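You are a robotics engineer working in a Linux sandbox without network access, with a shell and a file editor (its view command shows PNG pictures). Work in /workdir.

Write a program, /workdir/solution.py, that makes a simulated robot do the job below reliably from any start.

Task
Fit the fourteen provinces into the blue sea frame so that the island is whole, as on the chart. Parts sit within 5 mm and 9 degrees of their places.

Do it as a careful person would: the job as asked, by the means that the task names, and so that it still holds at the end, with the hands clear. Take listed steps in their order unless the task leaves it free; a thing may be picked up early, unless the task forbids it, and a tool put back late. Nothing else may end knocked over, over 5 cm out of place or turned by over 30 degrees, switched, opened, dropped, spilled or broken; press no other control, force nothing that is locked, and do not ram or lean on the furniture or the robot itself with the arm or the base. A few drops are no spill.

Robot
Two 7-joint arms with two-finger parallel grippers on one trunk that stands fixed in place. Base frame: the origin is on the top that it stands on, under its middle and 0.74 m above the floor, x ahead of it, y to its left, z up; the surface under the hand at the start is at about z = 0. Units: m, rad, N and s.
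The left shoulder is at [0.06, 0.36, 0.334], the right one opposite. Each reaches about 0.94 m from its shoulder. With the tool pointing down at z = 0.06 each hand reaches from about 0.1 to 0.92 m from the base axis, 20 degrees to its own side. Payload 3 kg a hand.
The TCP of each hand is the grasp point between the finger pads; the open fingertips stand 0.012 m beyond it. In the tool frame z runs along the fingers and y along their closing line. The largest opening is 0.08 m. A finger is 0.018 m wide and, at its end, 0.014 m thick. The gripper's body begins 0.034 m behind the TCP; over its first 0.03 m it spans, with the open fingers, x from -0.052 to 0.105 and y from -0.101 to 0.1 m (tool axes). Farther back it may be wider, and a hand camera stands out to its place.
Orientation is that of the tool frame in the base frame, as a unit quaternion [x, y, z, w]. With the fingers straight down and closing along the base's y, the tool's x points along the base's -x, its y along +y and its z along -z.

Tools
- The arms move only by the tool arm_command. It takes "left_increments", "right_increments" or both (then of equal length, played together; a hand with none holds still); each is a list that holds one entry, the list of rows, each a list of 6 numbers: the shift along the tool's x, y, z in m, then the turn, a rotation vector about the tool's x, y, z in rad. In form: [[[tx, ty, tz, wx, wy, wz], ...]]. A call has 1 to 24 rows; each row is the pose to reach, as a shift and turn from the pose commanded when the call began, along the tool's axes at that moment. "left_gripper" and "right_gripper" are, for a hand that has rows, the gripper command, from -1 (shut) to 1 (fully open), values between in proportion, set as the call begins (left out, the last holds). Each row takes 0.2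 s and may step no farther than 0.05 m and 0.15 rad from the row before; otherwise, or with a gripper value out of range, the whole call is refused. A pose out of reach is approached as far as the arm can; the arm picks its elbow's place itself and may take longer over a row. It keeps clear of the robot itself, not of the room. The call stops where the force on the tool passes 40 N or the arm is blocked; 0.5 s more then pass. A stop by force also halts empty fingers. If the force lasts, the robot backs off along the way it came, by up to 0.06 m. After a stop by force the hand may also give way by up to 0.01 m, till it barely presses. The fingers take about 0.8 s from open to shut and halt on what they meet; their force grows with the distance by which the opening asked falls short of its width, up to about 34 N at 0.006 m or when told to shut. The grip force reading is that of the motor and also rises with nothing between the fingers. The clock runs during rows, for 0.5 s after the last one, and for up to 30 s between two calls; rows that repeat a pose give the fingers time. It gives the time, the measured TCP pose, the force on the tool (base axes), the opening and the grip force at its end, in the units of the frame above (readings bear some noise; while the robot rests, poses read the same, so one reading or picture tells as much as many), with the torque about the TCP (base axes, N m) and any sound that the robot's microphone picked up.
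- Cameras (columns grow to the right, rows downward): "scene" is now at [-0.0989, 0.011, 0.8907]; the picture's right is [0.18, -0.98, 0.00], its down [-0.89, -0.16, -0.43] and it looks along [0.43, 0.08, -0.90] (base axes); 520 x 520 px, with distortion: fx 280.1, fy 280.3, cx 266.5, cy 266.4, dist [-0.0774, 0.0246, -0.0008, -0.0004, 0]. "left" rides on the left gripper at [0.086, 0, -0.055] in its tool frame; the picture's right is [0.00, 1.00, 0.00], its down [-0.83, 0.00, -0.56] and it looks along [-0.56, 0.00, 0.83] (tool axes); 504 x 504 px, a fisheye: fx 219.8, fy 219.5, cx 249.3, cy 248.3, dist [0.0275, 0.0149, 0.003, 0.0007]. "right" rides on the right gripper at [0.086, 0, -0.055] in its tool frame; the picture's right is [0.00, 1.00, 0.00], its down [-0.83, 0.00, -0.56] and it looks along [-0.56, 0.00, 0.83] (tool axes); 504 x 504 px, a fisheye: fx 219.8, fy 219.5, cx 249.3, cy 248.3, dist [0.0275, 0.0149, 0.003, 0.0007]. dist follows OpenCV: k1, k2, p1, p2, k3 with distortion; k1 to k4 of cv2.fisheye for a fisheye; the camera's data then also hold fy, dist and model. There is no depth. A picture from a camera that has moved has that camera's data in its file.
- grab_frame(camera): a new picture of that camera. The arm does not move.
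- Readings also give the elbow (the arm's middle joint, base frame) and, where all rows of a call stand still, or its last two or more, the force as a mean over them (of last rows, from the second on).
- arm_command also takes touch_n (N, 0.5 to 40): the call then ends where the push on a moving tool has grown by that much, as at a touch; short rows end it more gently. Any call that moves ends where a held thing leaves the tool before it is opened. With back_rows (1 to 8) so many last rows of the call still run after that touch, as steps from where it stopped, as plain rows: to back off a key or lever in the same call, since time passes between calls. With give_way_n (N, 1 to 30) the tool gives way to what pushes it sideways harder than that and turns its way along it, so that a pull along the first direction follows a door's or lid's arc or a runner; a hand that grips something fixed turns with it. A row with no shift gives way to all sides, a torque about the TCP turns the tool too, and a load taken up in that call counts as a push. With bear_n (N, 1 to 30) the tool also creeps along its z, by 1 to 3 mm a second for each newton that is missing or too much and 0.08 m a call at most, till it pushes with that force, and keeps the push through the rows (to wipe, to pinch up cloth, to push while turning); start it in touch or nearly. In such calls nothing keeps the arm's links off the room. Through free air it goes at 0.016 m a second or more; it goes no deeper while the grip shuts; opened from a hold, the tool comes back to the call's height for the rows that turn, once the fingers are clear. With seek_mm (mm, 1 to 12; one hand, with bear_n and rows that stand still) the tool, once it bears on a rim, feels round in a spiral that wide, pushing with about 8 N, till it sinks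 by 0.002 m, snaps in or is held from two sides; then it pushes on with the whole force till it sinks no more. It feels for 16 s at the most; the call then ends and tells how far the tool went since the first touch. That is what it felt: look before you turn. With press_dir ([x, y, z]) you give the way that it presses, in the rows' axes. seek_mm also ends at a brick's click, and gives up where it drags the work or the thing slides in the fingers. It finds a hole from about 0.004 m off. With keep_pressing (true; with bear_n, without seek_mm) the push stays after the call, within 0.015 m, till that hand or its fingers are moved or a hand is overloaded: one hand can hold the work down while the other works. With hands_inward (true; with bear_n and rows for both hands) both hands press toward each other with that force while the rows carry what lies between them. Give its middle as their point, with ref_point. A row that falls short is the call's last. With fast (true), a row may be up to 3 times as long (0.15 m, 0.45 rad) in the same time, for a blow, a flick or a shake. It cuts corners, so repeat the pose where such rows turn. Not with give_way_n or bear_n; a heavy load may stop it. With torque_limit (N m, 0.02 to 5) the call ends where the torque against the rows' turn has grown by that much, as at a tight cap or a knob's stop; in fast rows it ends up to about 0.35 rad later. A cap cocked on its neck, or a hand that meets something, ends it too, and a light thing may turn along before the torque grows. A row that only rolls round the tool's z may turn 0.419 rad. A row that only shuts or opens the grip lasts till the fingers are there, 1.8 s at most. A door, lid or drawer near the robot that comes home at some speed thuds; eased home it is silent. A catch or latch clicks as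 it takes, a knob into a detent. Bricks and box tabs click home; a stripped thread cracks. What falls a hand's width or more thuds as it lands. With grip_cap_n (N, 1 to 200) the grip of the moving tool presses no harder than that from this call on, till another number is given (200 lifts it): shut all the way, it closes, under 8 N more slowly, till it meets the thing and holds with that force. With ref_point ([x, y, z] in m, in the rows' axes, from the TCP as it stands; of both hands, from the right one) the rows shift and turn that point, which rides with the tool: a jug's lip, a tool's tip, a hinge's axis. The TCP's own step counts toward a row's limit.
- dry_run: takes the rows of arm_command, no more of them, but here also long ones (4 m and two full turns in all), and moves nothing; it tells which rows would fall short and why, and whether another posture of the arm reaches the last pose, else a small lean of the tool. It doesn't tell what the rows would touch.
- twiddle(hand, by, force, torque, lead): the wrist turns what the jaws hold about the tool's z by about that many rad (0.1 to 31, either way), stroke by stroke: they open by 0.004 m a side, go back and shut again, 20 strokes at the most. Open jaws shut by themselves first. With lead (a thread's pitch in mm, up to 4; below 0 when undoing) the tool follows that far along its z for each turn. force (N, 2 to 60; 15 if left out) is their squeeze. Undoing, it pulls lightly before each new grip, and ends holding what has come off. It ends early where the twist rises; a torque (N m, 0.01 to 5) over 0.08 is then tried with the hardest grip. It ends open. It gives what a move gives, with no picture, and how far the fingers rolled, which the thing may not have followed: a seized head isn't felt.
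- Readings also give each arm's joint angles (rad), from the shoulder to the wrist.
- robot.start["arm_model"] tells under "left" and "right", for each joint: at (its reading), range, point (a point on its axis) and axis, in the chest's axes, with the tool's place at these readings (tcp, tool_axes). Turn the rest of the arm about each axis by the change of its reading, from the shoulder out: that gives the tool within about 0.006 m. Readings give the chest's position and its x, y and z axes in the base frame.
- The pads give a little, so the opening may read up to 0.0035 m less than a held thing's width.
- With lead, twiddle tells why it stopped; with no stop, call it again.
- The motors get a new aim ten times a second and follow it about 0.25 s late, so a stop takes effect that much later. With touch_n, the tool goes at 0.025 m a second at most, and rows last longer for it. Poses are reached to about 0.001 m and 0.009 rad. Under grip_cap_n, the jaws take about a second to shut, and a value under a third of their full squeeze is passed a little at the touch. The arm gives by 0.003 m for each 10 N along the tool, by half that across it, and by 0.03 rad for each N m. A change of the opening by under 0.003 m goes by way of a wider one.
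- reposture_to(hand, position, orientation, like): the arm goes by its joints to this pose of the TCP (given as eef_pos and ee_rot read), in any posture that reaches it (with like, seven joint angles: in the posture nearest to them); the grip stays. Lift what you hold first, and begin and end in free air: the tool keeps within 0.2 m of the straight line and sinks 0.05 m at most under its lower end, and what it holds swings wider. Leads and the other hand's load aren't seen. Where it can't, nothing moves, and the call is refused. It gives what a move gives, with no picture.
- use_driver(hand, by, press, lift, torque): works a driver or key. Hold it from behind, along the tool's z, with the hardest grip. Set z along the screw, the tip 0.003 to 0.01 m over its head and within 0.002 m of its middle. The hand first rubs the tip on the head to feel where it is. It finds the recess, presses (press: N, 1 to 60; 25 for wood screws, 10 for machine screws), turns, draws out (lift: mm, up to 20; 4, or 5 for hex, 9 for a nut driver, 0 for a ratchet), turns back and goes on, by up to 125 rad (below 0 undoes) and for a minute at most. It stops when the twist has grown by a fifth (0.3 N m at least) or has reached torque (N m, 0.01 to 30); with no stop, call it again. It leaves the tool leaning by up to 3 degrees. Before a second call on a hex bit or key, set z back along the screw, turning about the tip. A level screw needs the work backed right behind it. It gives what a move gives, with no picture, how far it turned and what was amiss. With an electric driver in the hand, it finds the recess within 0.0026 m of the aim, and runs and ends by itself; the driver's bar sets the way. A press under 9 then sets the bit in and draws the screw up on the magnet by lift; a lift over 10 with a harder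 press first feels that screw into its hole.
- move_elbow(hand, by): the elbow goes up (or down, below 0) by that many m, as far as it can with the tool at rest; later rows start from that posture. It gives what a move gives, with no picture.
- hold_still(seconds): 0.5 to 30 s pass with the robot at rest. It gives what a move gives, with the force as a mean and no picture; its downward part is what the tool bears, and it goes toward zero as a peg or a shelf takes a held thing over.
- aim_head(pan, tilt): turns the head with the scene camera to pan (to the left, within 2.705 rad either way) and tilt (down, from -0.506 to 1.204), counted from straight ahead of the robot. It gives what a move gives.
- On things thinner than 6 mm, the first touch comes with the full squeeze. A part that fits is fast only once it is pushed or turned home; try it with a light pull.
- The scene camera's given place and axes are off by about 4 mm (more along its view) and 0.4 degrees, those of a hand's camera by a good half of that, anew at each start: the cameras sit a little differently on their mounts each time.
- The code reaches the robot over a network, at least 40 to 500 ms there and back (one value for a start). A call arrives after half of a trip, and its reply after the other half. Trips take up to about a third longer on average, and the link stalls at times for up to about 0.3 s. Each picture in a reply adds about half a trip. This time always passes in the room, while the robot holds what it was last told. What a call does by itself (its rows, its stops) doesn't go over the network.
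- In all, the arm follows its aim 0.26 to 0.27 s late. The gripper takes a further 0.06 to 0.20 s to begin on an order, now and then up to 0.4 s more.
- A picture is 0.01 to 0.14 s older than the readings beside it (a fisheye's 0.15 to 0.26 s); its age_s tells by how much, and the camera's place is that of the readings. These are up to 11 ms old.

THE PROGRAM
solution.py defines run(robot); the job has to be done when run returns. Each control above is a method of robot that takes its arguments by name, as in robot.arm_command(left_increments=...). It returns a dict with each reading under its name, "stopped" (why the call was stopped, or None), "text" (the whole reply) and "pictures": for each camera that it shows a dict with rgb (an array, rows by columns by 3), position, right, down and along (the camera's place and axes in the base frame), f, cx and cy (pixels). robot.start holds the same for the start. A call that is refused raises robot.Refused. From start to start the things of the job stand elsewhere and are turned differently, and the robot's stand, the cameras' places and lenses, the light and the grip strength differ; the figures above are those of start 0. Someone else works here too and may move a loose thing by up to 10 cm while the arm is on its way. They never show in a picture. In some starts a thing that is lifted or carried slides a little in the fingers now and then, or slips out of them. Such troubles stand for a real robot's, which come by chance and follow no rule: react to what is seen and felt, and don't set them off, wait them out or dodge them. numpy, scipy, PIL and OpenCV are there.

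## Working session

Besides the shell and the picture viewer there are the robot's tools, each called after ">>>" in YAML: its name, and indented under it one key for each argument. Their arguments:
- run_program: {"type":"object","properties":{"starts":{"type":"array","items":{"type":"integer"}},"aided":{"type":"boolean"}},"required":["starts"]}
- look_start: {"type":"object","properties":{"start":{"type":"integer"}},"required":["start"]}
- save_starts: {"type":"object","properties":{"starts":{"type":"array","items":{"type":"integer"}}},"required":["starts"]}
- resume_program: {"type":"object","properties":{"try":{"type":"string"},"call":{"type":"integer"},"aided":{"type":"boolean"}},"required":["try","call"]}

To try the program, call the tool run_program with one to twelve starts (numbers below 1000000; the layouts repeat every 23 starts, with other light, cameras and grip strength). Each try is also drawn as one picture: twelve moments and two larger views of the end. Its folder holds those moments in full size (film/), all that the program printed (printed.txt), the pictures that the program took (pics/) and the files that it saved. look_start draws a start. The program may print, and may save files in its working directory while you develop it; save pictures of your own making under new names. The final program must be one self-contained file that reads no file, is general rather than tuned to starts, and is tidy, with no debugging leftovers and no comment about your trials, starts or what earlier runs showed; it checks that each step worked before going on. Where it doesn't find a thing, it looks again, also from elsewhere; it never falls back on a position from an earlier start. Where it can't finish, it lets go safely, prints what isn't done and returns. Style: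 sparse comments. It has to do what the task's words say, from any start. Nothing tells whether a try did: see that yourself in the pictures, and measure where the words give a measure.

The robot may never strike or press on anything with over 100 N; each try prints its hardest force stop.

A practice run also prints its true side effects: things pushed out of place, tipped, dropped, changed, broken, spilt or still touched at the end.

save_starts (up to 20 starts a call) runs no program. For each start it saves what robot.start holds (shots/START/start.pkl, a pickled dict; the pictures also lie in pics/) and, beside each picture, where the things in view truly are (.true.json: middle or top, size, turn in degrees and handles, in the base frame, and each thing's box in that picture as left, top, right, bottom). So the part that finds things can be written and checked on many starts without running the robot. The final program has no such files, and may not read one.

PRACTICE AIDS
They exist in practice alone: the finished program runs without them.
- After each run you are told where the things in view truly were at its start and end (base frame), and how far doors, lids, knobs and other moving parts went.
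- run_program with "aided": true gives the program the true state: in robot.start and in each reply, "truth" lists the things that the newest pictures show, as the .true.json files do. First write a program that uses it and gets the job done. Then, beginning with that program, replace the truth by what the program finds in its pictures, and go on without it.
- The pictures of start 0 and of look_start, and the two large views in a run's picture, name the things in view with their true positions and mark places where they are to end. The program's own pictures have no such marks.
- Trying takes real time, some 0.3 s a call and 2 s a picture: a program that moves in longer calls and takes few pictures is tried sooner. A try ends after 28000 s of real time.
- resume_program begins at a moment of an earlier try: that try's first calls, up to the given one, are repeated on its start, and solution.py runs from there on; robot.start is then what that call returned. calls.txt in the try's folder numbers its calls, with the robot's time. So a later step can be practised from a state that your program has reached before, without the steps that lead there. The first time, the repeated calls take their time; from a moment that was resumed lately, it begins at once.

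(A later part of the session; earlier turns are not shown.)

```bash
cd /workdir; cat src/f_hand.py
```

```text
PARK = np.array([-1.57, -0.4, 0, 2.3, 0, 1.24, 0])
CAMERA = np.array([0.086, 0, -0.055])
SWINGS = np.array([0, 0.12, -0.12, 0.35, -0.35, 0.7, -0.7, 1.1, -1.1, 1.6, -1.6, 2.2, -2.2, 2.7, -2.7, np.pi])


class Blocked(Exception):
    """A step did not go as it should."""


class Hand(Chain):
    """An arm with its gripper and camera; load is the pose of the held piece in the tool's axes."""

    def __init__(self, robot, side, room):
        super().__init__(robot.start['arm_model'][side], np.array(robot.start['chest position']), room)
        self.robot, self.side, self.mate = robot, side, None
        self.errors, self.calibrated, self.load = np.zeros(9), False, None
        self.read(robot.start)
        self.opening = self.gap

    def read(self, reply):
        self.q, self.force, self.torque, position = (np.array(reply[f'{self.side}_{name}'])
                                                     for name in ('joint angles', 'wrist_force', 'torque', 'eef_pos'))
        self.pose = rigid(Rotation.from_quat(reply[f'{self.side}_ee_rot']).as_matrix(), position)
        self.gap, self.stopped = reply[f'{self.side}_finger_gap'], reply.get('stopped')
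        self.reply = reply  # dbg
        if self.stopped and 'as was asked' not in self.stopped: note('STOP', self.side, self.pose[:3, 3], self.gap, self.stopped)  # dbg
        if 'sound' in reply.get('text', '') or 'heard' in reply.get('text', ''): note('SOUND', [l for l in reply['text'].split('\n') if 'sound' in l or 'heard' in l])  # dbg

    def holds(self):
        return self.load is not None and self.gap > 0.007

    def mind(self, q):
        """Keeps clear of the other arm in that posture."""
        self.others = np.vstack([MAST, np.c_[self.mate.balls(q), self.mate.radius]])

    def move(self, T, step=0.02, **options):
        """A straight move of the tool; returns whether it ran to its end."""
        D = inv(self.pose) @ T
        shift, turn = D[:3, 3], turn_of(D[:3, :3])
        count = min(int(max(np.linalg.norm(shift) / step, np.linalg.norm(turn) / 0.12)) + 1, 24)
        options[f'{self.side}_increments'] = [[(np.r_[shift, turn] * (k + 1) / count).tolist() for k in range(count)]]
        self.read(self.robot.arm_command(**options))
        return not self.stopped

    def fingers(self, opening):
        if opening != self.opening:
            self.opening = opening
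            self.move(self.pose, **{f'{self.side}_gripper': opening / 0.04 - 1})

    def rise(self, height):
        if self.pose[2, 3] < height:
            self.move(raised(self.pose, height - self.pose[2, 3]))

    def assume(self, q, T=None):
        """A move by the joints."""
        T = self.at(q) if T is None else T
        try:
            self.read(self.robot.reposture_to(hand=self.side, position=T[:3, 3].tolist(), like=q.tolist(),
                                              orientation=Rotation.from_matrix(T[:3, :3]).as_quat().tolist()))
        except self.robot.Refused as refusal:
            note('REFUSED', self.side, T[:3, 3], self.q, q, self.slack(np.array([self.q, q])), refusal)  # dbg
            raise Blocked(f'the {self.side} arm cannot get there: {refusal}')
        if np.abs(self.q - q).max() > 0.4: note('OTHER', self.side, q, self.q, self.slack(np.array([q, self.q])))  # dbg
        if self.stopped or apart(self.pose, T)[0] > 0.01:
            raise Blocked(f'the {self.side} arm did not arrive: {self.stopped}')

    def posture_at(self, T, least=-0.012):
        q = self.settle(self.q, T)
        if q is None or self.slack(q[None])[0] < least:
            raise Blocked(f'the {self.side} arm has no room')
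        return q

    def shift(self, T):
        """A short move by the joints, which is more exact than one by rows."""
        self.assume(self.posture_at(T), T)

    def put(self, T):
        """Brings the load to a pose close by; returns by how much it stays above it."""
        self.shift(T @ inv(self.load))
        return (self.pose @ self.load)[2, 3] - T[2, 3]

    def travel(self, goal):
        self.mind(self.mate.q)
        for _ in range(4):
            path = self.route(self.q, goal, self.load, 400)
            if path is None:
                break
            for k, q in enumerate(path, 1):
                before = self.q
                try:
                    self.assume(q)
                except Blocked:
                    if self.stopped and 'force' in self.stopped:
                        self.assume(before)
                    raise
                if k == len(path):
                    return
                if np.abs(np.subtract(*self.balls(np.array([self.q, q]))))[self.link >= 3].max() > 0.05:
                    break
        raise Blocked(f'no clear way for the {self.side} arm')

    def park(self):
        if np.abs(self.q - PARK).max() > 0.3:
            self.travel(PARK)

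    def look(self):
        self.read(self.robot.hold_still(seconds=0.5))
        reply = self.robot.grab_frame(camera=self.side)
        picture = reply['pictures'][self.side]
        LOG.append(dict(pic=picture, gap=self.gap, tool=self.pose, errors=self.errors, side=self.side, load=self.load, q=self.q, tag=TAG[0], frame=JOB[0].frame, clock=self.reply['clock'], truth=reply.get('truth')))  # dbg
        return View(picture, self.gap, self.pose).correct(self.errors)

    def choices(self, poses, floor=None, least=0.0):
        """For each pose of the tool, its clear postures and their costs."""
        poses = np.array(poses)
        q = self.postures(poses[:, :3, :3], poses[:, :3, 3], SWINGS).reshape(len(poses), -1, 7)
        owner, column = np.nonzero(~np.isnan(q[..., 0]))
        q = q[owner, column]
        slack = self.slack(q, floor) if len(q) else np.zeros(0)
        cost = (0.25 * np.abs(q[:, 2]) + 0.3 * np.abs(q[:, 4]) + 2 * np.maximum(0.5 - q[:, 5], 0)
                + 2 * np.maximum(0.7 - q[:, 3], 0) + 2.5 * np.exp(-np.maximum(slack, -0.01) / 0.008))
        return [(q[mine], cost[mine]) for mine in ((owner == k) & (slack > least) for k in range(len(poses)))]

    def effort(self, a, b):
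        return np.abs(a - b) @ [0.3, 0.3, 0.3, 0.3, 0.3, 0.3, 0.12]

    def vantage(self, point, height, yaws):
        """The best posture, and its cost, that has a point in the camera's view from about that height."""
        poses, extra = [], []
        for pull in (0, 0.1, 0.2):
            for yaw in yaws:
                R = hand_axes(yaw, 0.25)
                eye = (point + pull * unit((self.foot - point) * [1, 1, 0])
                       + (height + pull / 2) * (UP - 0.25 * spin(UP, yaw)[:, 0]))
                poses.append(rigid(R, eye - R @ CAMERA))
                extra.append(12 * pull)
        self.mind(PARK)
        options = [(cost + more + self.effort(q, self.q), q)
                   for choice, more in zip(self.choices(poses, CRUISE_FLOOR, 0.006), extra) for q, cost in zip(*choice)]
        return min(options, key=lambda option: option[0], default=(np.inf, None))
```

```bash
cd /workdir; cat src/a_head.py src/b_model.py src/c_geom.py src/d_arm.py | cut -c1-200
```

```text
"""Fits the fourteen provinces of the island puzzle into the sea frame.

The hand cameras find the frame, the chart and the pieces by their outlines. Each piece is taken by its
knob, measured in the hand, and lowered into its place by touch; a piece that no single grip can bring
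there is first slid or set down where it is easier to take.
"""
from collections import namedtuple
from contextlib import suppress
from itertools import permutations, product

import cv2
import numpy as np
from scipy.optimize import minimize
from scipy.spatial import Delaunay
from scipy.spatial.distance import cdist
from scipy.spatial.transform import Rotation

# The puzzle as the chart draws it, in tenths of a mm from the middle of the frame: the coast, and for each
# province its name, knob and outline, in the order that gives each the most room.
COAST = (-1224, -2, -1175, 151, -1083, 260, -957, 333, -828, 383, -738, 429, -695, 492, -678, 602, -656, 709, -583,
    811, -455, 860, -300, 853, -132, 815, 44, 785, 218, 788, 542, 856, 709, 856, 836, 807, 920, 718, 1016, 524, 1075,
    442, 1146, 361, 1211, 262, 1245, 146, 1251, -4, 1244, -188, 1249, -403, 1231, -518, 1159, -615, 1021, -669, 842,
    -672, 520, -623, 417, -639, 222, -783, 51, -845, -142, -861, -285, -830, -409, -777, -517, -739, -641, -723, -790,
    -718, -969, -697, -1110, -641, -1203, -546, -1244, -425, -1250, -296, -1244, -163)
PROVINCES = [
    ('south-east teal', (1024, -352), (839, -90, 805, -221, 859, -373, 798, -507, 832, -614, 830, -655, 1016, -653,
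     1149, -601, 1217, -508, 1232, -399, 1227, -191, 1232, -42, 1067, -52, 984, -125)),
    ('eastern purple', (604, -330), (498, -26, 422, -126, 375, -232, 297, -331, 397, -388, 440, -522, 446, -618, 519,
     -606, 813, -646, 817, -613, 783, -507, 844, -373, 790, -221, 825, -87, 750, -80, 667, -12)),
    ('eastern green', (936, 175), (994, 515, 881, 433, 754, 404, 704, 347, 640, 244, 658, 143, 677, -2, 755, -66, 839,
     -74, 980, -109, 1059, -38, 1235, -27, 1229, 143, 1194, 258, 1134, 348)),
    ('southern red', (149, -553), (-127, -349, -80, -498, -52, -622, -83, -705, 2, -831, 44, -830, 210, -770, 429,
     -611, 427, -527, 384, -396, 285, -341, 222, -314, 137, -314, 4, -380)),
    ('north-east pink', (633, 618), (295, 640, 365, 493, 478, 492, 589, 365, 691, 355, 748, 417, 874, 447, 992, 534,
     906, 709, 826, 795, 702, 841, 585, 840, 335, 797)),
    ('inland yellow', (396, 204), (69, 255, 128, 130, 306, 3, 414, -115, 492, -13, 663, 1, 628, 251, 686, 343, 585,
     351, 471, 478, 369, 479, 173, 362, 165, 320)),
    ('inland teal', (85, -98), (-63, 191, -72, 97, -125, 3, -209, -83, -147, -155, -110, -222, -132, -332, 2, -365,
     132, -300, 220, -298, 285, -320, 364, -225, 407, -126, 299, -10, 207, 59, 119, 117, 57, 248)),
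    ('northern green', (42, 544), (-176, 804, -186, 640, -226, 520, -190, 422, -145, 388, -109, 271, -66, 202, 148,
     320, 165, 380, 263, 428, 349, 489, 278, 638, 317, 791, 220, 770, 42, 768)),
    ('north-west yellow', (-442, 594), (-735, 403, -667, 342, -571, 337, -494, 413, -355, 385, -205, 420, -242, 520,
     -200, 645, -191, 811, -295, 837, -452, 845, -574, 798, -643, 701, -683, 481)),
    ('inland red', (-371, 180), (-689, 190, -647, 105, -581, 29, -475, -28, -383, -27, -313, -6, -225, -72, -138, 11,
     -89, 92, -78, 190, -123, 261, -159, 380, -198, 407, -357, 371, -490, 399, -567, 321, -664, 328)),
    ('southern orange', (-314, -614), (-671, -705, -499, -725, -271, -817, -137, -846, -15, -834, -99, -706, -67,
     -623, -93, -501, -144, -343, -241, -388, -325, -459, -492, -437, -621, -516, -602, -628)),
    ('western purple', (-438, -233), (-696, -78, -706, -177, -652, -273, -658, -420, -624, -502, -496, -423, -329,
     -446, -248, -377, -146, -330, -124, -224, -159, -162, -232, -85, -317, -20, -396, -42, -486, -41, -588, 16)),
    ('western orange', (-917, 58), (-1228, -178, -1133, -218, -970, -157, -823, -216, -720, -174, -709, -71, -600, 23,
     -706, 175, -677, 334, -752, 401, -958, 314, -1072, 247, -1161, 143, -1209, -8)),
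    ('south-west pink', (-921, -438), (-1229, -192, -1235, -298, -1228, -420, -1190, -538, -1102, -628, -964, -682,
     -793, -702, -686, -705, -617, -624, -633, -513, -672, -424, -666, -274, -716, -186, -821, -231, -970, -171,
     -1132, -233))]
FRAME_HALF = np.array([0.1395, 0.0995])
PLATE, TRAY, RIM, KNOB, KNOB_RADIUS, PIECE_RADIUS = 0.008, 0.011, 0.018, 0.019, 0.007, 0.041
CHART_HALF_WIDTH, CHART_DEPTH, CHART_HEIGHT, CHART_LEAN = 0.21, 0.195, 0.27, np.radians(60)
CHART_SCALE, CHART_MIDDLE = 1.307, 0.144
# Logarithms of red and of blue over green, less those of the bare wood.
TINTS = {'wood': (0, 0), 'grey': (-0.24, 0.33), 'sea': (-0.64, 0.5), 'yellow': (-0.07, -0.39),
         'green': (-0.47, -0.15), 'pink': (0.11, 0.4), 'orange': (0.19, -0.29), 'purple': (0.04, 0.68),
         'red': (0.47, 0.15), 'teal': (-0.73, 0.24)}
COLOURS = list(TINTS)

UP = np.array([0.0, 0.0, 1.0])


def unit(v):
    return v / np.maximum(np.linalg.norm(v, axis=-1, keepdims=True), 1e-12)


def dot(a, b):
    return np.sum(a * b, axis=-1)


def wrap(a):
    return (a + np.pi) % (2 * np.pi) - np.pi


def spin(axis, angle):
    k = np.cross(np.eye(3), axis)
    a = np.asarray(angle, float)[..., None, None]
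    return np.eye(3) + np.sin(a) * k + (1 - np.cos(a)) * (k @ k)


def angle_about(axis, a, b):
    return np.arctan2(dot(axis, np.cross(a, b)), dot(a, b))


def hand_axes(yaw, lean=0.0):
    """Fingers down; a positive lean raises the camera's side."""
    return spin(UP, yaw) @ np.diag([-1.0, 1.0, -1.0]) @ spin([0, 1, 0], lean)


def rigid(R, p):
    T = np.eye(4)
    T[:3, :3], T[:3, 3] = R, p
    return T


def level(x, y, z, yaw):
    return rigid(spin(UP, yaw), [x, y, z])


def nudge(v):
    return rigid(Rotation.from_rotvec(v[3:]).as_matrix(), v[:3])


def turn_of(R):
    return Rotation.from_matrix(R).as_rotvec()


def raised(T, dz):
    return rigid(T[:3, :3], T[:3, 3] + dz * UP)


def apply(T, points):
    return points @ T[:3, :3].T + T[:3, 3]


def yaw_of(T):
    return np.arctan2(T[1, 0] - T[0, 1], T[0, 0] + T[1, 1])


def tilt_of(T):
    return np.arccos(min(T[2, 2], 1.0))


def apart(A, B):
    """Distance and angle between two poses."""
    return np.linalg.norm(A[:3, 3] - B[:3, 3]), np.linalg.norm(turn_of(A[:3, :3].T @ B[:3, :3]))


inv = np.linalg.inv


# The right arm, stretched upward, as rods (link, end, end, radius) in mm from its foot.
ARM_RODS = [
    (0, (7, 7, 0), (7, 7, 180), 70), (0, (0, -22, -5), (0, 22, -5), 58), (0, (-50, 0, 40), (-100, 0, 10), 74),
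    (1, (0, 0, 170), (0, 0, 200), 56), (1, (0, -15, 230), (0, -72, 334), 56), (1, (0, -36, 334), (0, 0, 334), 56),
    (2, (0, 36, 334), (0, 72, 334), 56), (2, (0, 60, 365), (0, 10, 446), 56), (2, (0, 0, 480), (0, 0, 520), 56),
    (3, (0, 0, 555), (82, 56, 650), 57), (4, (82, 0, 650), (82, -56, 650), 57), (4, (55, -40, 685), (0, 0, 750), 57),
    (5, (0, 0, 785), (0, 0, 825), 57), (5, (0, 55, 865), (0, 85, 990), 40), (5, (0, 80, 1034), (0, 40, 1034), 50),
    (6, (0, 0, 1034), (-44, 0, 1034), 48), (6, (-88, 0, 995), (-88, 0, 1060), 46),
    (7, (-88, 0, 1085), (-88, 0, 1100), 45)]
# The hand, in mm along the tool's axes; the fingers come last.
HAND_RODS = [
    ((0, -77, -58), (0, 77, -58), 25), ((0, -77, -82), (0, 77, -82), 26), ((0, -65, -118), (0, 65, -118), 28),
    ((-10, 90, -46), (10, 90, -46), 12), ((-10, -90, -46), (10, -90, -46), 12),
    ((-40, -5, -55), (-40, 5, -55), 13), ((-40, -5, -71), (-40, 5, -71), 13),
    ((88, 0, -66), (88, 0, -66), 19), ((40, 0, -90), (65, 0, -78), 10)]
FINGER_RODS = [((0, 23, -1), (0, 35, -24), 11), ((0, -23, -1), (0, -35, -24), 11)]
MAST_RODS = [((0, 0, 10), (0, 0, 70), 36), ((-15, 0, 110), (-150, 0, 850), 30), ((-110, 0, 900), (-110, 0, 900), 90)]
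BODY_MARGIN, CHART_MARGIN, CRUISE_FLOOR = 0.03, 0.02, 0.043


def beads(a, b, radius):
    count = int(np.ceil(np.linalg.norm(np.subtract(b, a)) / (0.8 * radius))) + 1
    return np.c_[np.linspace(a, b, count), np.full(count, radius)] / 1000


MAST = np.vstack([beads(*rod) for rod in MAST_RODS])


def on_frame(frame, points, margin=0.0):
    return (np.abs(apply(inv(frame), points)[..., :2]) < FRAME_HALF + margin).all(-1)


class Room:
    """What the arms have to keep clear of, as far as it has been seen."""

    def __init__(self):
        self.chart, self.frame, self.span, self.knobs = None, None, None, np.zeros((0, 3))
        self.wall = 0.68

    def floor(self, p):
        return 0.006 + (RIM if self.frame is None else np.where(on_frame(self.frame, p, 0.025), RIM, PLATE))

    def distance(self, p):
        if self.chart is None:
            return np.minimum(p[..., 2] - CHART_HEIGHT + np.maximum(0.4 - p[..., 0], 0), self.wall + 0.05 - p[..., 0])
        x, y, z = np.moveaxis(apply(inv(self.chart), p), -1, 0)
        face = np.maximum(-y * np.sin(CHART_LEAN) + z * np.cos(CHART_LEAN), z - CHART_HEIGHT)
        side = np.abs(x) - CHART_HALF_WIDTH
        # Beside the pieces, the chart's row of the table may hold other tall things.
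        if self.span is not None:
            side = np.minimum(side, np.minimum(p[..., 1] - self.span[0], self.span[1] - p[..., 1]))
        wedge = np.hypot(np.maximum(face, 0), np.maximum(side, 0)) + np.minimum(np.maximum(face, side), 0)
        return np.minimum(wedge, self.wall + CHART_MARGIN - p[..., 0] - 0.1 * z)


class Chain:
    """Kinematics and clearances of one arm."""

    def __init__(self, model, chest, room):
        axis = unit(np.array(model['axis'], float))
        point = np.array(model['point']) + chest
        tcp, tool = np.array(model['tcp']) + chest, np.array(model['tool_axes']).T
        for i in range(7):
            back = spin(axis[i], -model['at'][i])
            axis[i + 1:] = axis[i + 1:] @ back.T
            point[i + 1:] = (point[i + 1:] - point[i]) @ back.T + point[i]
            tcp, tool = back @ (tcp - point[i]) + point[i], back @ tool
        self.axis, self.point, self.tcp, self.tool = np.round(axis), point, tcp, np.round(tool)
        self.low, self.high = np.array(model['range']).T + [[0.025], [-0.025]]
        self.foot = point[0] * [1, 1, 0]
        self.outward = np.sign(self.foot[1])
        self.room, self.others, self.rng = room, MAST, np.random.default_rng(0)
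        parts = [(k, beads(*rod) * [1, -self.outward, 1, 1] + [*self.foot, 0]) for k, *rod in ARM_RODS]
        parts += [(k, beads(*rod) + [*tcp, 0]) for k, rods in ((7, HAND_RODS), (8, FINGER_RODS)) for rod in rods]
        self.link = np.concatenate([[k] * len(b) for k, b in parts])
        shape = np.vstack([b for _, b in parts])
        self.centre, self.radius = shape[:, :3], shape[:, 3]

    def links(self, q):
        R, t = [np.broadcast_to(np.eye(3), q.shape[:-1] + (3, 3))], [np.zeros(q.shape[:-1] + (3,))]
        for i in range(7):
            turned = R[-1] @ spin(self.axis[i], q[..., i])
            t.append(t[-1] + (R[-1] - turned) @ self.point[i])
            R.append(turned)
        return R, t

    def forward(self, q):
        R, t = self.links(q)
        return R[7] @ self.tool, R[7] @ self.tcp + t[7]

    def balls(self, q):
        R, t = self.links(q)
        return np.concatenate([self.centre[self.link == k] @ np.swapaxes(R[min(k, 7)], -1, -2)
                               + t[min(k, 7)][..., None, :] for k in range(9)], -2)

    def slack(self, q, floor=None):
        """Room to spare for each posture; with floor, the fingers too must stay above that height."""
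        if len(q) > 400:
            return np.concatenate([self.slack(q[i:i + 400], floor) for i in range(0, len(q), 400)])
        balls, r = self.balls(q), self.radius
        far, wrist, trunk, body = self.link >= 3, self.link >= 5, self.link <= 2, (self.link >= 5) & (self.link < 8)
        a, b = balls[:, wrist], balls[:, trunk]
        squares = dot(a, a)[:, :, None] + dot(b, b)[:, None] - 2 * a @ np.swapaxes(b, 1, 2)
        own = (np.sqrt(np.maximum(squares, 0)) - r[trunk]).min(2) - r[wrist]
        rest = (cdist(balls[:, far].reshape(-1, 3), self.others[:, :3]) - self.others[:, 3]).min(1)
        height = balls[..., 2] - r
        gaps = [own - BODY_MARGIN, rest.reshape(len(q), -1) - r[far] - BODY_MARGIN,
                self.room.distance(balls[:, far]) - r[far] - CHART_MARGIN,
                balls[:, far, 0] - r[far] + 0.3, height[:, far & (self.link < 7)] - 0.07,
                3 * (height[:, body] - self.room.floor(balls[:, body]) if floor is None else height[:, wrist] - floor),
                np.minimum(q - self.low, self.high - q) / 4]
        if len(self.room.knobs):
            near = cdist(balls[:, body].reshape(-1, 3), self.room.knobs).min(1)
            gaps.append(3 * (near.reshape(len(q), -1) - r[body] - 0.013))
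        return np.min([g.min(1) for g in gaps], 0)

    def postures(self, R, p, swings):
        """The arm's postures (..., swing, 8, 7) for tool poses, nan where there is none.

        A swing turns the wrist about the tool's axis, away from the line to the arm's foot.
        """
        inward = np.einsum('...ij,...i->...j', R, (self.foot - p) * [1, 1, 0])
        q7 = wrap(-self.axis[6, 2] * np.arctan2(inward[..., 1], inward[..., 0])[..., None] + swings)
        link6 = (R @ self.tool.T)[..., None, :, :] @ spin(self.axis[6], -q7)
        a6, a7 = link6[..., 1], link6[..., 2]
        span = (p - self.point[0])[..., None, :] + link6 @ (self.point[4] - self.tcp)
        upper, fore = self.point[3] - self.point[0], self.point[4] - self.point[3]
        bend = (dot(span, span) - upper @ upper - fore @ fore) / (2 * np.linalg.norm(upper) * np.linalg.norm(fore))
        found = []
        with np.errstate(invalid='ignore'):
            q4 = np.arccos(bend) + angle_about(self.axis[3], fore, upper)
            rise = (spin(self.axis[3], -q4) @ upper + fore)[..., 2]
            flat = span - a6 * dot(span, a6)[..., None]
            off = np.arccos(rise / np.linalg.norm(flat, axis=-1))[..., None]
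            for side in (1, -1):
                a5 = unit(flat) * np.cos(off) + side * np.cross(a6, unit(flat)) * np.sin(off)
                a4 = unit(np.cross(span, a5))
                a3 = a5 * np.cos(q4)[..., None] - np.cross(a4, a5) * np.sin(q4)[..., None]
                for a2 in (unit(np.cross(UP, a3)), unit(np.cross(a3, UP))):
                    q = np.stack([np.arctan2(-a2[..., 0], a2[..., 1]), angle_about(a2, UP, a3), angle_about(a3, a2, a4),
                                  q4, angle_about(a5, a4, a6), angle_about(a6, a5, a7)], -1) * self.axis[:6].sum(1)
                    found += [np.concatenate([q, last[..., None]], -1) for last in (q7, q7 - 2 * np.pi)]
            q = np.stack(found, -2)
            q[~((q > self.low) & (q < self.high)).all(-1) | (np.abs(q[..., 2]) > 2.0)] = np.nan
        return q

    def settle(self, q, T, rows=slice(None)):
        """The posture nearest to q that has the tool at a pose, in the given rows of the pose's error."""
        for _ in range(12):
            turns, shifts = self.links(q)
            now = turns[7] @ self.tcp + shifts[7]
            error = np.r_[T[:3, 3] - now, turn_of(T[:3, :3] @ (turns[7] @ self.tool).T)][rows]
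            if np.abs(error).max() < 1e-4:
                return q
            axes = np.array([turns[i] @ self.axis[i] for i in range(7)])
            pivots = np.array([turns[i] @ self.point[i] + shifts[i] for i in range(7)])
            ease = np.clip(np.minimum(q - self.low, self.high - q) / 0.15, 0.05, 1)
            J = np.hstack([np.cross(axes, now - pivots), axes]).T[rows] * ease
            q = q + ease * (J.T @ np.linalg.solve(J @ J.T + 1e-6 * np.eye(len(J)), error))
        return None

    def at(self, q):
        return rigid(*self.forward(q))

    def hover(self, q, low, high, least):
        """From a posture at a low pose, one at a high pose from which the way down is clear; else None."""
        over = self.settle(q, high)
        back = None if over is None else self.settle(over, low)
        return over if back is not None and self.slack(np.array([over, back])).min() > least else None

    def levelled(self, q, load, height):
        """A posture near q with the tool at a height, and with the load, if there is one, level."""
        T = self.at(q)
        if load is not None:
            T = level(0, 0, 0, yaw_of(T @ load)) @ inv(load)
        return self.settle(q, rigid(T[:3, :3], height * UP), [2] if load is None else [2, 3, 4])

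    def leg(self, a, b, load, depth=4):
        """Postures after a up to b, between which straight joint moves keep the tool's height; or None."""
        middle, height = (a + b) / 2, (self.at(a)[2, 3] + self.at(b)[2, 3]) / 2
        T = self.at(middle)
        sag = height - T[2, 3]
        steady = load is None or sag > -0.012 and tilt_of(T @ load) < 0.12
        kept = steady and sag < 0.004 + 0.15 * max(height - 0.09, 0)
        if kept and np.abs(b - a)[:6].max() < 1.0:
            return [b]
        middle = self.levelled(middle, load, height) if not kept else middle
        if middle is None or depth == 0:
            return None
        halves = self.leg(a, middle, load, depth - 1), self.leg(middle, b, load, depth - 1)
        return halves[0] + halves[1] if all(halves) else None

    def route(self, start, goal, load, tries):
        """Postures from start to goal with clear straight joint moves between them, or None."""
        floor = CRUISE_FLOOR + (0 if load is None else PLATE)
        least = min(0.004, self.slack(np.array([start, goal]), floor).min() - 0.003)

        def clear(a, b):
            path = self.leg(a, b, load) or []
            steps = [np.linspace(p, q, int(np.abs(q - p).max() / 0.04) + 2) for p, q in zip([a] + path, path)]
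            return path if path and self.slack(np.vstack(steps), floor).min() >= least else None
        if path := clear(start, goal):
            return path
        low = np.maximum(np.minimum(start, goal) - 0.9, self.low)
        high = np.minimum(np.maximum(start, goal) + 0.9, self.high)
        trees = [[[start]], [[goal]]]
        for turn in range(tries):
            aim, tips = self.rng.uniform(low, high), []
            for tree, stride in ((trees[turn % 2], 0.6), (trees[1 - turn % 2], np.inf)):
                branch = min(tree, key=lambda b: np.linalg.norm(b[-1] - aim))
                aim = branch[-1] + (aim - branch[-1]) * min(1, stride / np.linalg.norm(aim - branch[-1]))
                if load is not None and not tips:
                    aim = self.levelled(aim, load, self.at(start)[2, 3])
                if aim is None or not clear(branch[-1], aim):
                    break
                tips.append(branch + [aim])
                tree.append(tips[-1])
            if len(tips) == 2:
                stops, path = tips[turn % 2][1:] + tips[1 - turn % 2][-2::-1], [start]
                while stops:
                    for k in range(len(stops), 0, -1):
                        if part := clear(path[-1], stops[k - 1]):
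                            break
                    path, stops = path + (part or stops[:1]), stops[k:]
                return path[1:]
        return None
```

```bash
cd /workdir; cat src/e_vision.py src/ez_tray.py src/fz_grips.py; cat dev/chk.py
```

```text
def solve(residuals, spread, leeway=0.3):
    """Robust least squares on errors in pixels; each unknown is drawn toward zero within its spread."""
    spread = np.asarray(spread, float)
    x, free = np.zeros(len(spread)), np.flatnonzero(spread)
    for scale in [*np.geomspace(leeway, 0.3, 3), 0.3, 0.3]:
        r = residuals(x)
        J = np.array([(residuals(x + 1e-6 * e) - r) / 1e-6 for e in np.eye(len(x))[free]])
        w, pull = 1 / (scale ** 2 + r ** 2), 1 / spread[free] ** 2
        x[free] -= np.linalg.solve(J * w @ J.T + np.diag(pull), J @ (w * r) + pull * x[free])
    return x


def corners(tenths):
    return np.reshape(tenths, (-1, 2)) / 1e4


def grid(half, step):
    count = int(round(half / step))
    return np.arange(-count, count + 1) * step


def mask_of(polygons, xs, ys):
    image = np.zeros((len(ys), len(xs)), np.uint8)
    cv2.fillPoly(image, [np.round(16 * (p - [xs[0], ys[0]]) / (xs[1] - xs[0])).astype(np.int32) for p in polygons],
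                 1, shift=4)
    return image


class Shape:
    """A flat painted face; the paint lies to the left of its outlines."""

    def __init__(self, colour, outlines, step, band):
        self.colour, self.outlines, self.step = COLOURS.index(colour), outlines, step
        points, tangents = [], []
        for outline in outlines:
            for a, b in zip(outline, np.roll(outline, -1, 0)):
                count = max(1, int(np.linalg.norm(b - a) / step) - 1)
                points += [(a + b) / 2 + unit(b - a) * step * (k - (count - 1) / 2) for k in range(count)]
                tangents += [unit(b - a)] * count
        self.points, self.tangents = (np.c_[v, np.zeros(len(v))] for v in (points, tangents))
        self.river = np.zeros(len(points), bool)
        self.half = np.ceil((np.abs(np.vstack(outlines)).max(0) + band) / step) * step
        fine = mask_of(outlines, *(grid(h, step / 4) for h in self.half))
        inside, outside = (cv2.distanceTransform(m, cv2.DIST_L2, 5)[::4, ::4] * step / 4 for m in (fine, 1 - fine))
        inside, outside = ((d > 0) & (d < band) for d in (inside, outside))
        self.template = np.float32(inside / inside.sum() - outside / outside.sum()) / 2


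class Piece(Shape):
    """Its pose is that of the foot of its knob, on the painted face; home and seat are in the frame's axes."""

    def __init__(self, name, knob, outline):
        super().__init__(name.split()[-1], [corners(outline) - corners(knob)], 0.0012, 0.0045)
        self.name, self.home = name, level(*corners(knob)[0], TRAY + PLATE - RIM, 0)
        self.pose, self.trust, self.seat, self.failed = None, 0, None, []
        # A river that runs along an edge counts as paint.
        self.river = (name == 'inland red') & (self.points[:, 1] < 0.3 * self.points[:, 0] - 0.008)


SEA = [FRAME_HALF * [[-1, -1], [1, -1], [1, 1], [-1, 1]], corners(COAST)]
FRAME = Shape('sea', SEA, 0.004, 0.012)
CHART = Shape('sea', [outline * CHART_SCALE for outline in SEA], 0.006, 0.018)
CHART_FACE = rigid(spin([1, 0, 0], CHART_LEAN), [0, 0, 0]) @ level(0, CHART_MIDDLE, 0, 0)


class View:
    """A picture of a hand's camera."""

    def __init__(self, picture, gap, tool):
        self.given = rigid(np.array([picture['right'], picture['down'], picture['along']]).T, picture['position'])
        self.focal, self.centre = np.array([picture['f'], picture['fy']]), np.array([picture['cx'], picture['cy']])
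        self.bend, self.tool = np.r_[np.array(picture['dist'])[::-1], 1], tool
        self.correct(np.zeros(9))
        rgb = np.float32(picture['rgb'])
        # The pictures' colour is less sharp than their brightness; edges are true only where both are alike.
        grey = cv2.cvtColor(rgb, cv2.COLOR_RGB2GRAY)
        self.rgb = rgb + (cv2.GaussianBlur(grey, (0, 0), 1.0) - grey)[..., None]
        self.clear = self.unhidden(gap)
        tint = np.log(np.maximum(self.rgb, 0) + 4)
        tint = tint[..., ::2] - tint[..., 1:2]
        wood = np.array([0.3, -0.48])
        for width in (0.25, 0.15, 0.1):
            like = self.clear & (np.linalg.norm(tint - wood, axis=-1) < width)
            if like.any():
                wood = np.median(tint[like], 0)
        self.wood = unit(np.exp([wood[0], 0, wood[1]]))
        self.labels = cdist((tint - wood).reshape(-1, 2), list(TINTS.values())).argmin(1).reshape(grey.shape)

    def correct(self, errors):
        """Allows for the errors of the mount (six), of the focal length and of the picture's centre."""
        self.errors, self.pose = errors, self.given @ nudge(errors[:6])
        self.eye = self.pose[:3, 3]
        return self

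    def project(self, points):
        x, y, z = np.moveaxis((points - self.eye) @ self.pose[:3, :3], -1, 0)
        r = np.hypot(x, y) + 1e-9
        angle = np.minimum(np.arctan2(r, z), 1.6)
        scale = angle * np.polyval(self.bend, angle ** 2) / r * (1 + self.errors[6])
        return np.stack([x * scale, y * scale], -1) * self.focal + self.centre + self.errors[7:]

    def unhidden(self, gap):
        """Where neither the lens's rim nor the hand is in the way."""
        height, width = self.rgb.shape[:2]
        y, x = np.mgrid[:height, :width] - self.centre[::-1, None, None]
        clear = np.uint8((np.hypot(x, y) < 0.485 * width) & (y < 142 - 0.0007 * x ** 2))
        for side in (1, -1):
            for half, inner, outer, ends in ((0.0105, -0.001, 0.0155, (0.013, -0.011)),
                                             (0.013, 0.004, 0.031, (-0.009, -0.04))):
                box = [(a, side * (gap / 2 + b), c) for a in (-half, half) for b in (inner, outer) for c in ends]
                cv2.fillConvexPoly(clear, cv2.convexHull(np.int32(self.project(apply(self.tool, np.array(box))))), 0)
        return cv2.erode(clear, np.ones((5, 5), np.uint8)) > 0

    def sample(self, image, px):
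        return cv2.remap(np.float32(image), np.float32(px), None, cv2.INTER_LINEAR)

    def match(self, shape, planes, span):
        """The best fit of a shape's colour among poses, each shifted by up to span in its plane, and its score."""
        paint = np.float32(np.where(self.labels == shape.colour, 1, -1) * self.clear)
        xs, ys = (grid(h + s, shape.step) for h, s in zip(shape.half, np.broadcast_to(span, 2)))
        flat = np.stack(np.meshgrid(xs, ys, [0.0]), -1)[:, :, 0]
        found, best = None, -1
        for T in planes:
            scores = cv2.matchTemplate(self.sample(paint, self.project(apply(T, flat))), shape.template, cv2.TM_CCORR)
            _, score, _, (i, j) = cv2.minMaxLoc(scores)
            if score > best:
                found, best = T @ level(xs[i] + shape.half[0], ys[j] + shape.half[1], 0, 0), score
        return found, best

    def edges(self, shape, T, reach):
        """Where the paint ends near the outline: its points, their pixels and normals, and how many are in sight."""
        px = self.project(apply(T, shape.points))
        along = unit(self.project(apply(T, shape.points + 1e-4 * shape.tangents)) - px)
        out = along[:, ::-1] * [-1, 1]
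        seen = self.sample(self.clear, px[None])[0] > 0.99
        if isinstance(shape, Piece):
            ray = apply(inv(T), self.eye) - shape.points
            for height in np.linspace(0, KNOB, 5):
                seen &= np.linalg.norm((shape.points + ray * height / ray[:, 2:])[:, :2], axis=1) > KNOB_RADIUS + 0.002
        steps = grid(reach + 4, 0.5)
        line = px[:, None] + out[:, None] * steps[:, None]
        tinge = sum(self.sample(self.rgb, line + k * along[:, None]) for k in (-1, 0, 1)) / 3
        tinge -= (tinge @ self.wood)[..., None] * self.wood
        red, blue = list(TINTS.values())[shape.colour]
        paint = self.wood * np.exp([red, 0, blue])
        amount = tinge @ unit(paint - (paint @ self.wood) * self.wood)
        amount[shape.river] = np.linalg.norm(tinge[shape.river], axis=-1)
        at = np.argmax((amount[:, :-6] - amount[:, 6:])[:, 5:-5], 1) + 8
        near = np.arange(len(px))[:, None], at[:, None] + np.arange(-7, 8)
        high, low = amount[near][:, :3].mean(1), amount[near][:, -3:].mean(1)
        shift = 0.5 * ((amount[near][:, 3:-3] - low[:, None]) / np.maximum(high - low, 1e-6)[:, None] - 0.5).sum(1)
        good = seen & (np.abs(low) < 0.55 * high) & (high - low > 6) & (np.abs(shift) < 0.8)
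        return shape.points[good], (px + out * (steps[at] + shift)[:, None])[good], out[good], seen.sum()

    def misfit(self, T, edges):
        return dot(self.project(apply(T, edges[0])) - edges[1], edges[2])

    def level_by(self, shape, T):
        """Corrects the camera's height and tilt by a level shape of known height near T; returns that shape's pose."""
        axes = level(*apply(inv(T), self.eye), 0)
        seen = fit([self], shape, T, [0.01, 0.01, 0.0007, 0.002, 0.002, 0.2], axes, (3, 2))[0]
        D = inv(T @ axes) @ seen @ axes
        T = T @ axes @ level(*D[:2, 3], 0, yaw_of(D)) @ inv(axes)
        self.pose = T @ inv(seen) @ self.pose
        self.eye = self.pose[:3, 3]
        return T

    def spots(self, colour, height):
        """The middles of the patches of a colour that have about a piece's size, if they lie at that height."""
        xs = grid(min(1.5 * (self.eye[2] - height) + 0.1, 0.5), 0.003)
        flat = np.stack(np.meshgrid(xs + self.eye[0], xs + self.eye[1], [height]), -1)[:, :, 0]
        paint = self.sample((self.labels == colour) & self.clear, self.project(flat)) > 0.5
        _, _, stats, middles = cv2.connectedComponentsWithStats(cv2.dilate(np.uint8(paint), np.ones((2, 2), np.uint8)))
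        return [flat[0, 0] + 0.003 * np.r_[m - 0.5, 0] for m, s in zip(middles, stats) if 100 < s[4] < 800]


FLAT, LOOSE = np.array([0.01, 0.01, 0, 0, 0, 0.2]), np.array([0.005, 0.005, 0.003, 0.1, 0.1, 0.1])


def fit(views, shape, T, spread=FLAT, axes=np.eye(4), reaches=(5, 3, 2)):
    """Refines a pose on the outline; also gives the share of the outline in sight that agrees with it."""
    def pose(y):
        return T @ axes @ nudge(y) @ inv(axes)
    x = np.zeros(6)
    for reach in reaches:
        found = [view.edges(shape, pose(x), reach) for view in views]

        def misfits(y):
            return np.concatenate([view.misfit(pose(y), edges) for view, edges in zip(views, found)])
        x = solve(misfits, spread, max(reach - 5, 0.3))
    return pose(x), np.sum(np.abs(misfits(x)) < 0.6) / max(sum(edges[3] for edges in found), 40)


def turned(T, half, step):
    return [T @ level(0, 0, 0, angle) for angle in grid(half, step)]


def find_frame(view):
    T, score = view.match(FRAME, turned(level(*view.eye[:2], RIM, 0), np.pi, 0.15), 0.35)
    T, score = view.match(FRAME, turned(T, 0.12, 0.03), 0.02)
    return fit([view], FRAME, T)[0] if score > 0.6 else None


def find_chart(view):
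    planes = [level(x, view.eye[1], 0, -np.pi / 2) @ CHART_FACE for x in np.arange(0.35, 0.75, 0.02)]
    T, score = view.match(CHART, planes, (0.4, 0))
    for scale in (1, 0.4):
        feet = turned(T @ inv(CHART_FACE), 0.12 * scale, 0.03 * scale)
        planes = [foot @ level(0, y, 0, 0) @ CHART_FACE for foot in feet for y in scale * grid(0.012, 0.004)]
        T, score = view.match(CHART, planes, (0.018, 0))
    return T @ inv(CHART_FACE), score


def find_aslant(view, piece, T):
    """The pose of a piece near T that may lie on top of others, its score and its share."""
    ray, slopes = (view.eye - T[:3, 3]) / (view.eye[2] - T[2, 3]), np.arange(8) * np.pi / 4
    tilts = [np.eye(3)] + [spin([np.cos(a), np.sin(a), 0], tilt) for a in slopes for tilt in (0.2, 0.45)]
    planes = [rigid(tilt @ spin(UP, yaw_of(T) + turn), T[:3, 3] + ray * (height - T[2, 3]))
              for height in PLATE + np.arange(4) * 0.009 for tilt in tilts for turn in grid(0.1, 0.1)]
    T, score = view.match(piece, planes, 0.015)
    T, share = fit([view], piece, T, LOOSE)
    return T, score, share


def recognise(view, kinds, spot):
    """Which of some pieces lies at a spot: the piece, its pose and the trust in both, 0 if it is none of them."""
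    results = []
    for piece in kinds:
        T, score = view.match(piece, turned(level(*spot, 0), np.pi, 0.12), 0.012)
        results.append((score, piece, T))
    score, piece, T = max(results, key=lambda result: result[0])
    T, share = fit([view], piece, T)
    return piece, T, score * share if share > 0.65 and score > 0.42 else 0


def calibrate(views, T):
    """The errors of a camera and the frame's pose from several views of the frame, and the share that agrees."""
    poses = [fit([view], FRAME, view.match(FRAME, turned(T, 0.8, 0.04), 0.13)[0], LOOSE, reaches=(12, 8, 5, 3))[0]
             for view in views]
    T = level(*poses[-1][:2, 3], RIM, yaw_of(poses[-1]))
    spread = [0.003] * 3 + [0.008] * 3 + [0.003, 0.5, 0.5, *FLAT] + ([3e-5] * 3 + [2e-4] * 3) * len(views)

    def misfits(y):
        return np.concatenate([view.correct(y[:9] + np.r_[own, 0, 0, 0]).misfit(T @ nudge(y[9:15]), edges)
                               for view, own, edges in zip(views, y[15:].reshape(-1, 6), found)])
    for reach in (3, 2):
        found = [view.edges(FRAME, pose, reach) for view, pose in zip(views, poses)]
        x = solve(misfits, spread, 10)
        share = np.sum(np.abs(misfits(x)) < 0.6) / max(sum(edges[3] for edges in found), 40)
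        poses = [T @ nudge(x[9:15])] * len(views)
    return x[:9], poses[0], share



# In mm: the gap between painted faces as drawn, and where the wood touches; a turn counts at ARM from the knob.
DRAWN, TOUCHING, ARM = 1.6, 0.8, 30


class Tray:
    """The gaps between the provinces, and to the coast, as linear functions of their shifts from home."""

    def __init__(self, pieces):
        self.pieces = pieces
        knobs = [1000 * piece.home[:2, 3] for piece in pieces] + [np.zeros(2)]
        outlines = [1000 * piece.outlines[0] + knob for piece, knob in zip(pieces, knobs)] + [1000 * SEA[1]]
        gaps, rates = [], []
        for i, j in permutations(range(len(outlines)), 2):
            edge = np.roll(outlines[j], -1, 0) - outlines[j]
            reach = outlines[i][:, None] - outlines[j]
            along = np.clip(dot(reach, edge) / dot(edge, edge), 0, 1)
            across = reach - along[..., None] * edge
            gap = np.linalg.norm(across, axis=-1)
            facing = (along > 0) & (along < 1) | (gap == gap.min(1, keepdims=True))
            for corner, side in zip(*np.nonzero(facing & (gap < 4))):
                rate, (nx, ny) = np.zeros((len(outlines), 3)), unit(across[corner, side])
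                for k, sign in ((i, 1), (j, -1)):
                    x, y = (outlines[i][corner] - knobs[k]) / ARM
                    rate[k] = sign * np.array([nx, ny, x * ny - y * nx])
                gaps.append(gap[corner, side] if gap[corner, side] > 2 else DRAWN)
                rates.append(rate[:-1])
        self.gaps, self.rates = np.array(gaps), np.array(rates)

    def way_in(self, piece):
        """Where in the frame a piece goes down most freely, and where it then leaves most room for those to come."""
        waiting = [k for k, other in enumerate(self.pieces) if other.seat is None and other is not piece]
        waiting.insert(0, self.pieces.index(piece))
        gaps = self.gaps.copy()
        for k, other in enumerate(self.pieces):
            if other.seat is not None:
                D = inv(other.home) @ other.seat
                gaps += self.rates[:, k] @ [1000 * D[0, 3], 1000 * D[1, 3], ARM * yaw_of(D)]
        open_ = self.rates[:, waiting].any((1, 2))
        gaps, rates = gaps[open_], self.rates[open_][:, waiting]
        involved = rates.any(2)
        later = (involved & (np.cumsum(involved[:, ::-1], 1)[:, ::-1] == 1))[..., None]
        resting, entering = (np.hstack(pair).reshape(len(gaps), -1)
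                             for pair in ((rates, 0 * rates), (rates * ~later, rates * later)))

        def cost(x):
            seats, entries = np.split(x, 2)
            risk = np.exp((TOUCHING - gaps - entering @ x) / 0.5)
            squeeze = np.maximum(TOUCHING - 0.2 - gaps - resting @ x, 0)
            pull = np.r_[0.03 * seats, 0.004 * entries]
            return (risk.sum() + 20 * squeeze @ squeeze + pull @ x,
                    -risk @ entering / 0.5 - 40 * squeeze @ resting + 2 * pull)
        limits = np.r_[[2.2, 2.2, 1.2] * len(waiting), [4.5, 4.5, 1.5] * len(waiting)]
        x = minimize(cost, 0 * limits, jac=True, bounds=np.c_[-limits, limits]).x
        self.play = (gaps + entering @ x)[later[:, 0, 0]].min() - TOUCHING  # dbg
        seat, entry = x.reshape(2, -1, 3)[:, 0] / [1000, 1000, ARM]
        return [piece.home @ level(dx, dy, 0, turn) for dx, dy, turn in (entry, seat)]

ALL_YAWS = np.arange(24) * np.pi / 12
FINGER_ROOM = 0.013
Grip = namedtuple('Grip', 'pose width cost')


def grip_at(yaw, lean, x, y, tips, width, cost):
    """A grip in a thing's axes; x and y count along the turned axes, tips is the height of the fingers' lowest edge."""
    height = tips + 0.012 * np.cos(lean) + 0.009 * abs(np.sin(lean))
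    return Grip(rigid(hand_axes(yaw, lean), spin(UP, yaw) @ [x, y, height]), width, cost + max(3 * lean, -4.5 * lean))


def knob_grips(leans, out=0.0, tips=0.0025):
    """Out moves the tool toward the side to which it leans."""
    return [grip_at(yaw, lean, out * np.sign(lean), 0, tips, 2 * KNOB_RADIUS, 150 * out)
            for yaw in ALL_YAWS for lean in leans]


def plate_grips(piece):
    """Grips across the plate, beside the knob, where its edges are parallel enough."""
    grips = []
    for yaw, out in product(ALL_YAWS, (0.008, 0.014, 0.02, 0.026)):
        x, y, _ = (piece.points @ spin(UP, yaw)).T
        halves = [y[np.abs(x + out + offset) < 0.0035] for offset in (-0.0055, 0.0015)]
        if min(map(len, halves)) > 4:
            ends = np.array([[half.min(), half.max()] for half in halves])
            low, high, taper = ends.min(), ends.max(), np.ptp(ends, axis=0).max()
            if taper < 0.0045 and 0.02 < high - low < 0.066:
                grips.append(grip_at(yaw, -0.45, -out, (low + high) / 2, 0.0017 - PLATE, high - low, 2 + 400 * taper))
    return grips


def rim_grips():
    """Grips on the frame's rim where it is narrowest."""
    grips = []
    for yaw in np.arange(4) * np.pi / 2:
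        edge, coast = (outline @ spin(UP, yaw)[:2, :2] for outline in SEA)
        (x, inner), outer = coast[coast[:, 1].argmax()], edge[:, 1].max()
        grips += [grip_at(yaw + turn, 0, sign * x, sign * (inner + outer) / 2, TRAY - RIM + 0.002, outer - inner, 0)
                  for turn, sign in ((0, 1), (np.pi, -1))]
    return grips


# Each set is tried unless an earlier one has given a plan below its cost.
EXACT_GRIPS = [(knob_grips([0]), 2.5), (knob_grips([-0.25, 0.3]), 4.5),
               (knob_grips([-0.25, 0.5, 0.7], 0.004), np.inf)]
ANY_GRIPS = [(grips, 5) for grips, _ in EXACT_GRIPS] + [(knob_grips([-0.45], 0.005), 5),
                                                        (knob_grips([-0.58], 0.009, 0.006), np.inf)]

# usage: chk.py "fx fy fyaw; x y yaw; ..." (14 pieces in the order of the truth list; mm, degrees)
exec(open('/workdir/dev/lib.py').read())
ORDER=['north-west yellow','northern green','north-east pink','western orange','western purple','inland red','inland teal','inland yellow','eastern green','south-west pink','southern orange','southern red','eastern purple','south-east teal']
for arg in sys.argv[1:]:
    rows=[list(map(float,r.split())) for r in arg.split(';')]
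    F=level(rows[0][0]/1e3,rows[0][1]/1e3,0,np.radians(rows[0][2])); got=[];want=[]
    for n,r in zip(ORDER,rows[1:]):
        p=[p for p in PIECES if p.name==n][0]; o=p.outlines[0]; mid=(o.max(0)+o.min(0))/2
        want.append(apply(F@p.home,np.r_[mid,0])[:2]*1e3); got.append(r[:2])
    d=(np.array(got)-want)@F[:2,:2]
    print('worst %.1f mm'%np.linalg.norm(d,axis=1).max(),' '.join('%.1f,%.1f'%tuple(v) for v in d))
```

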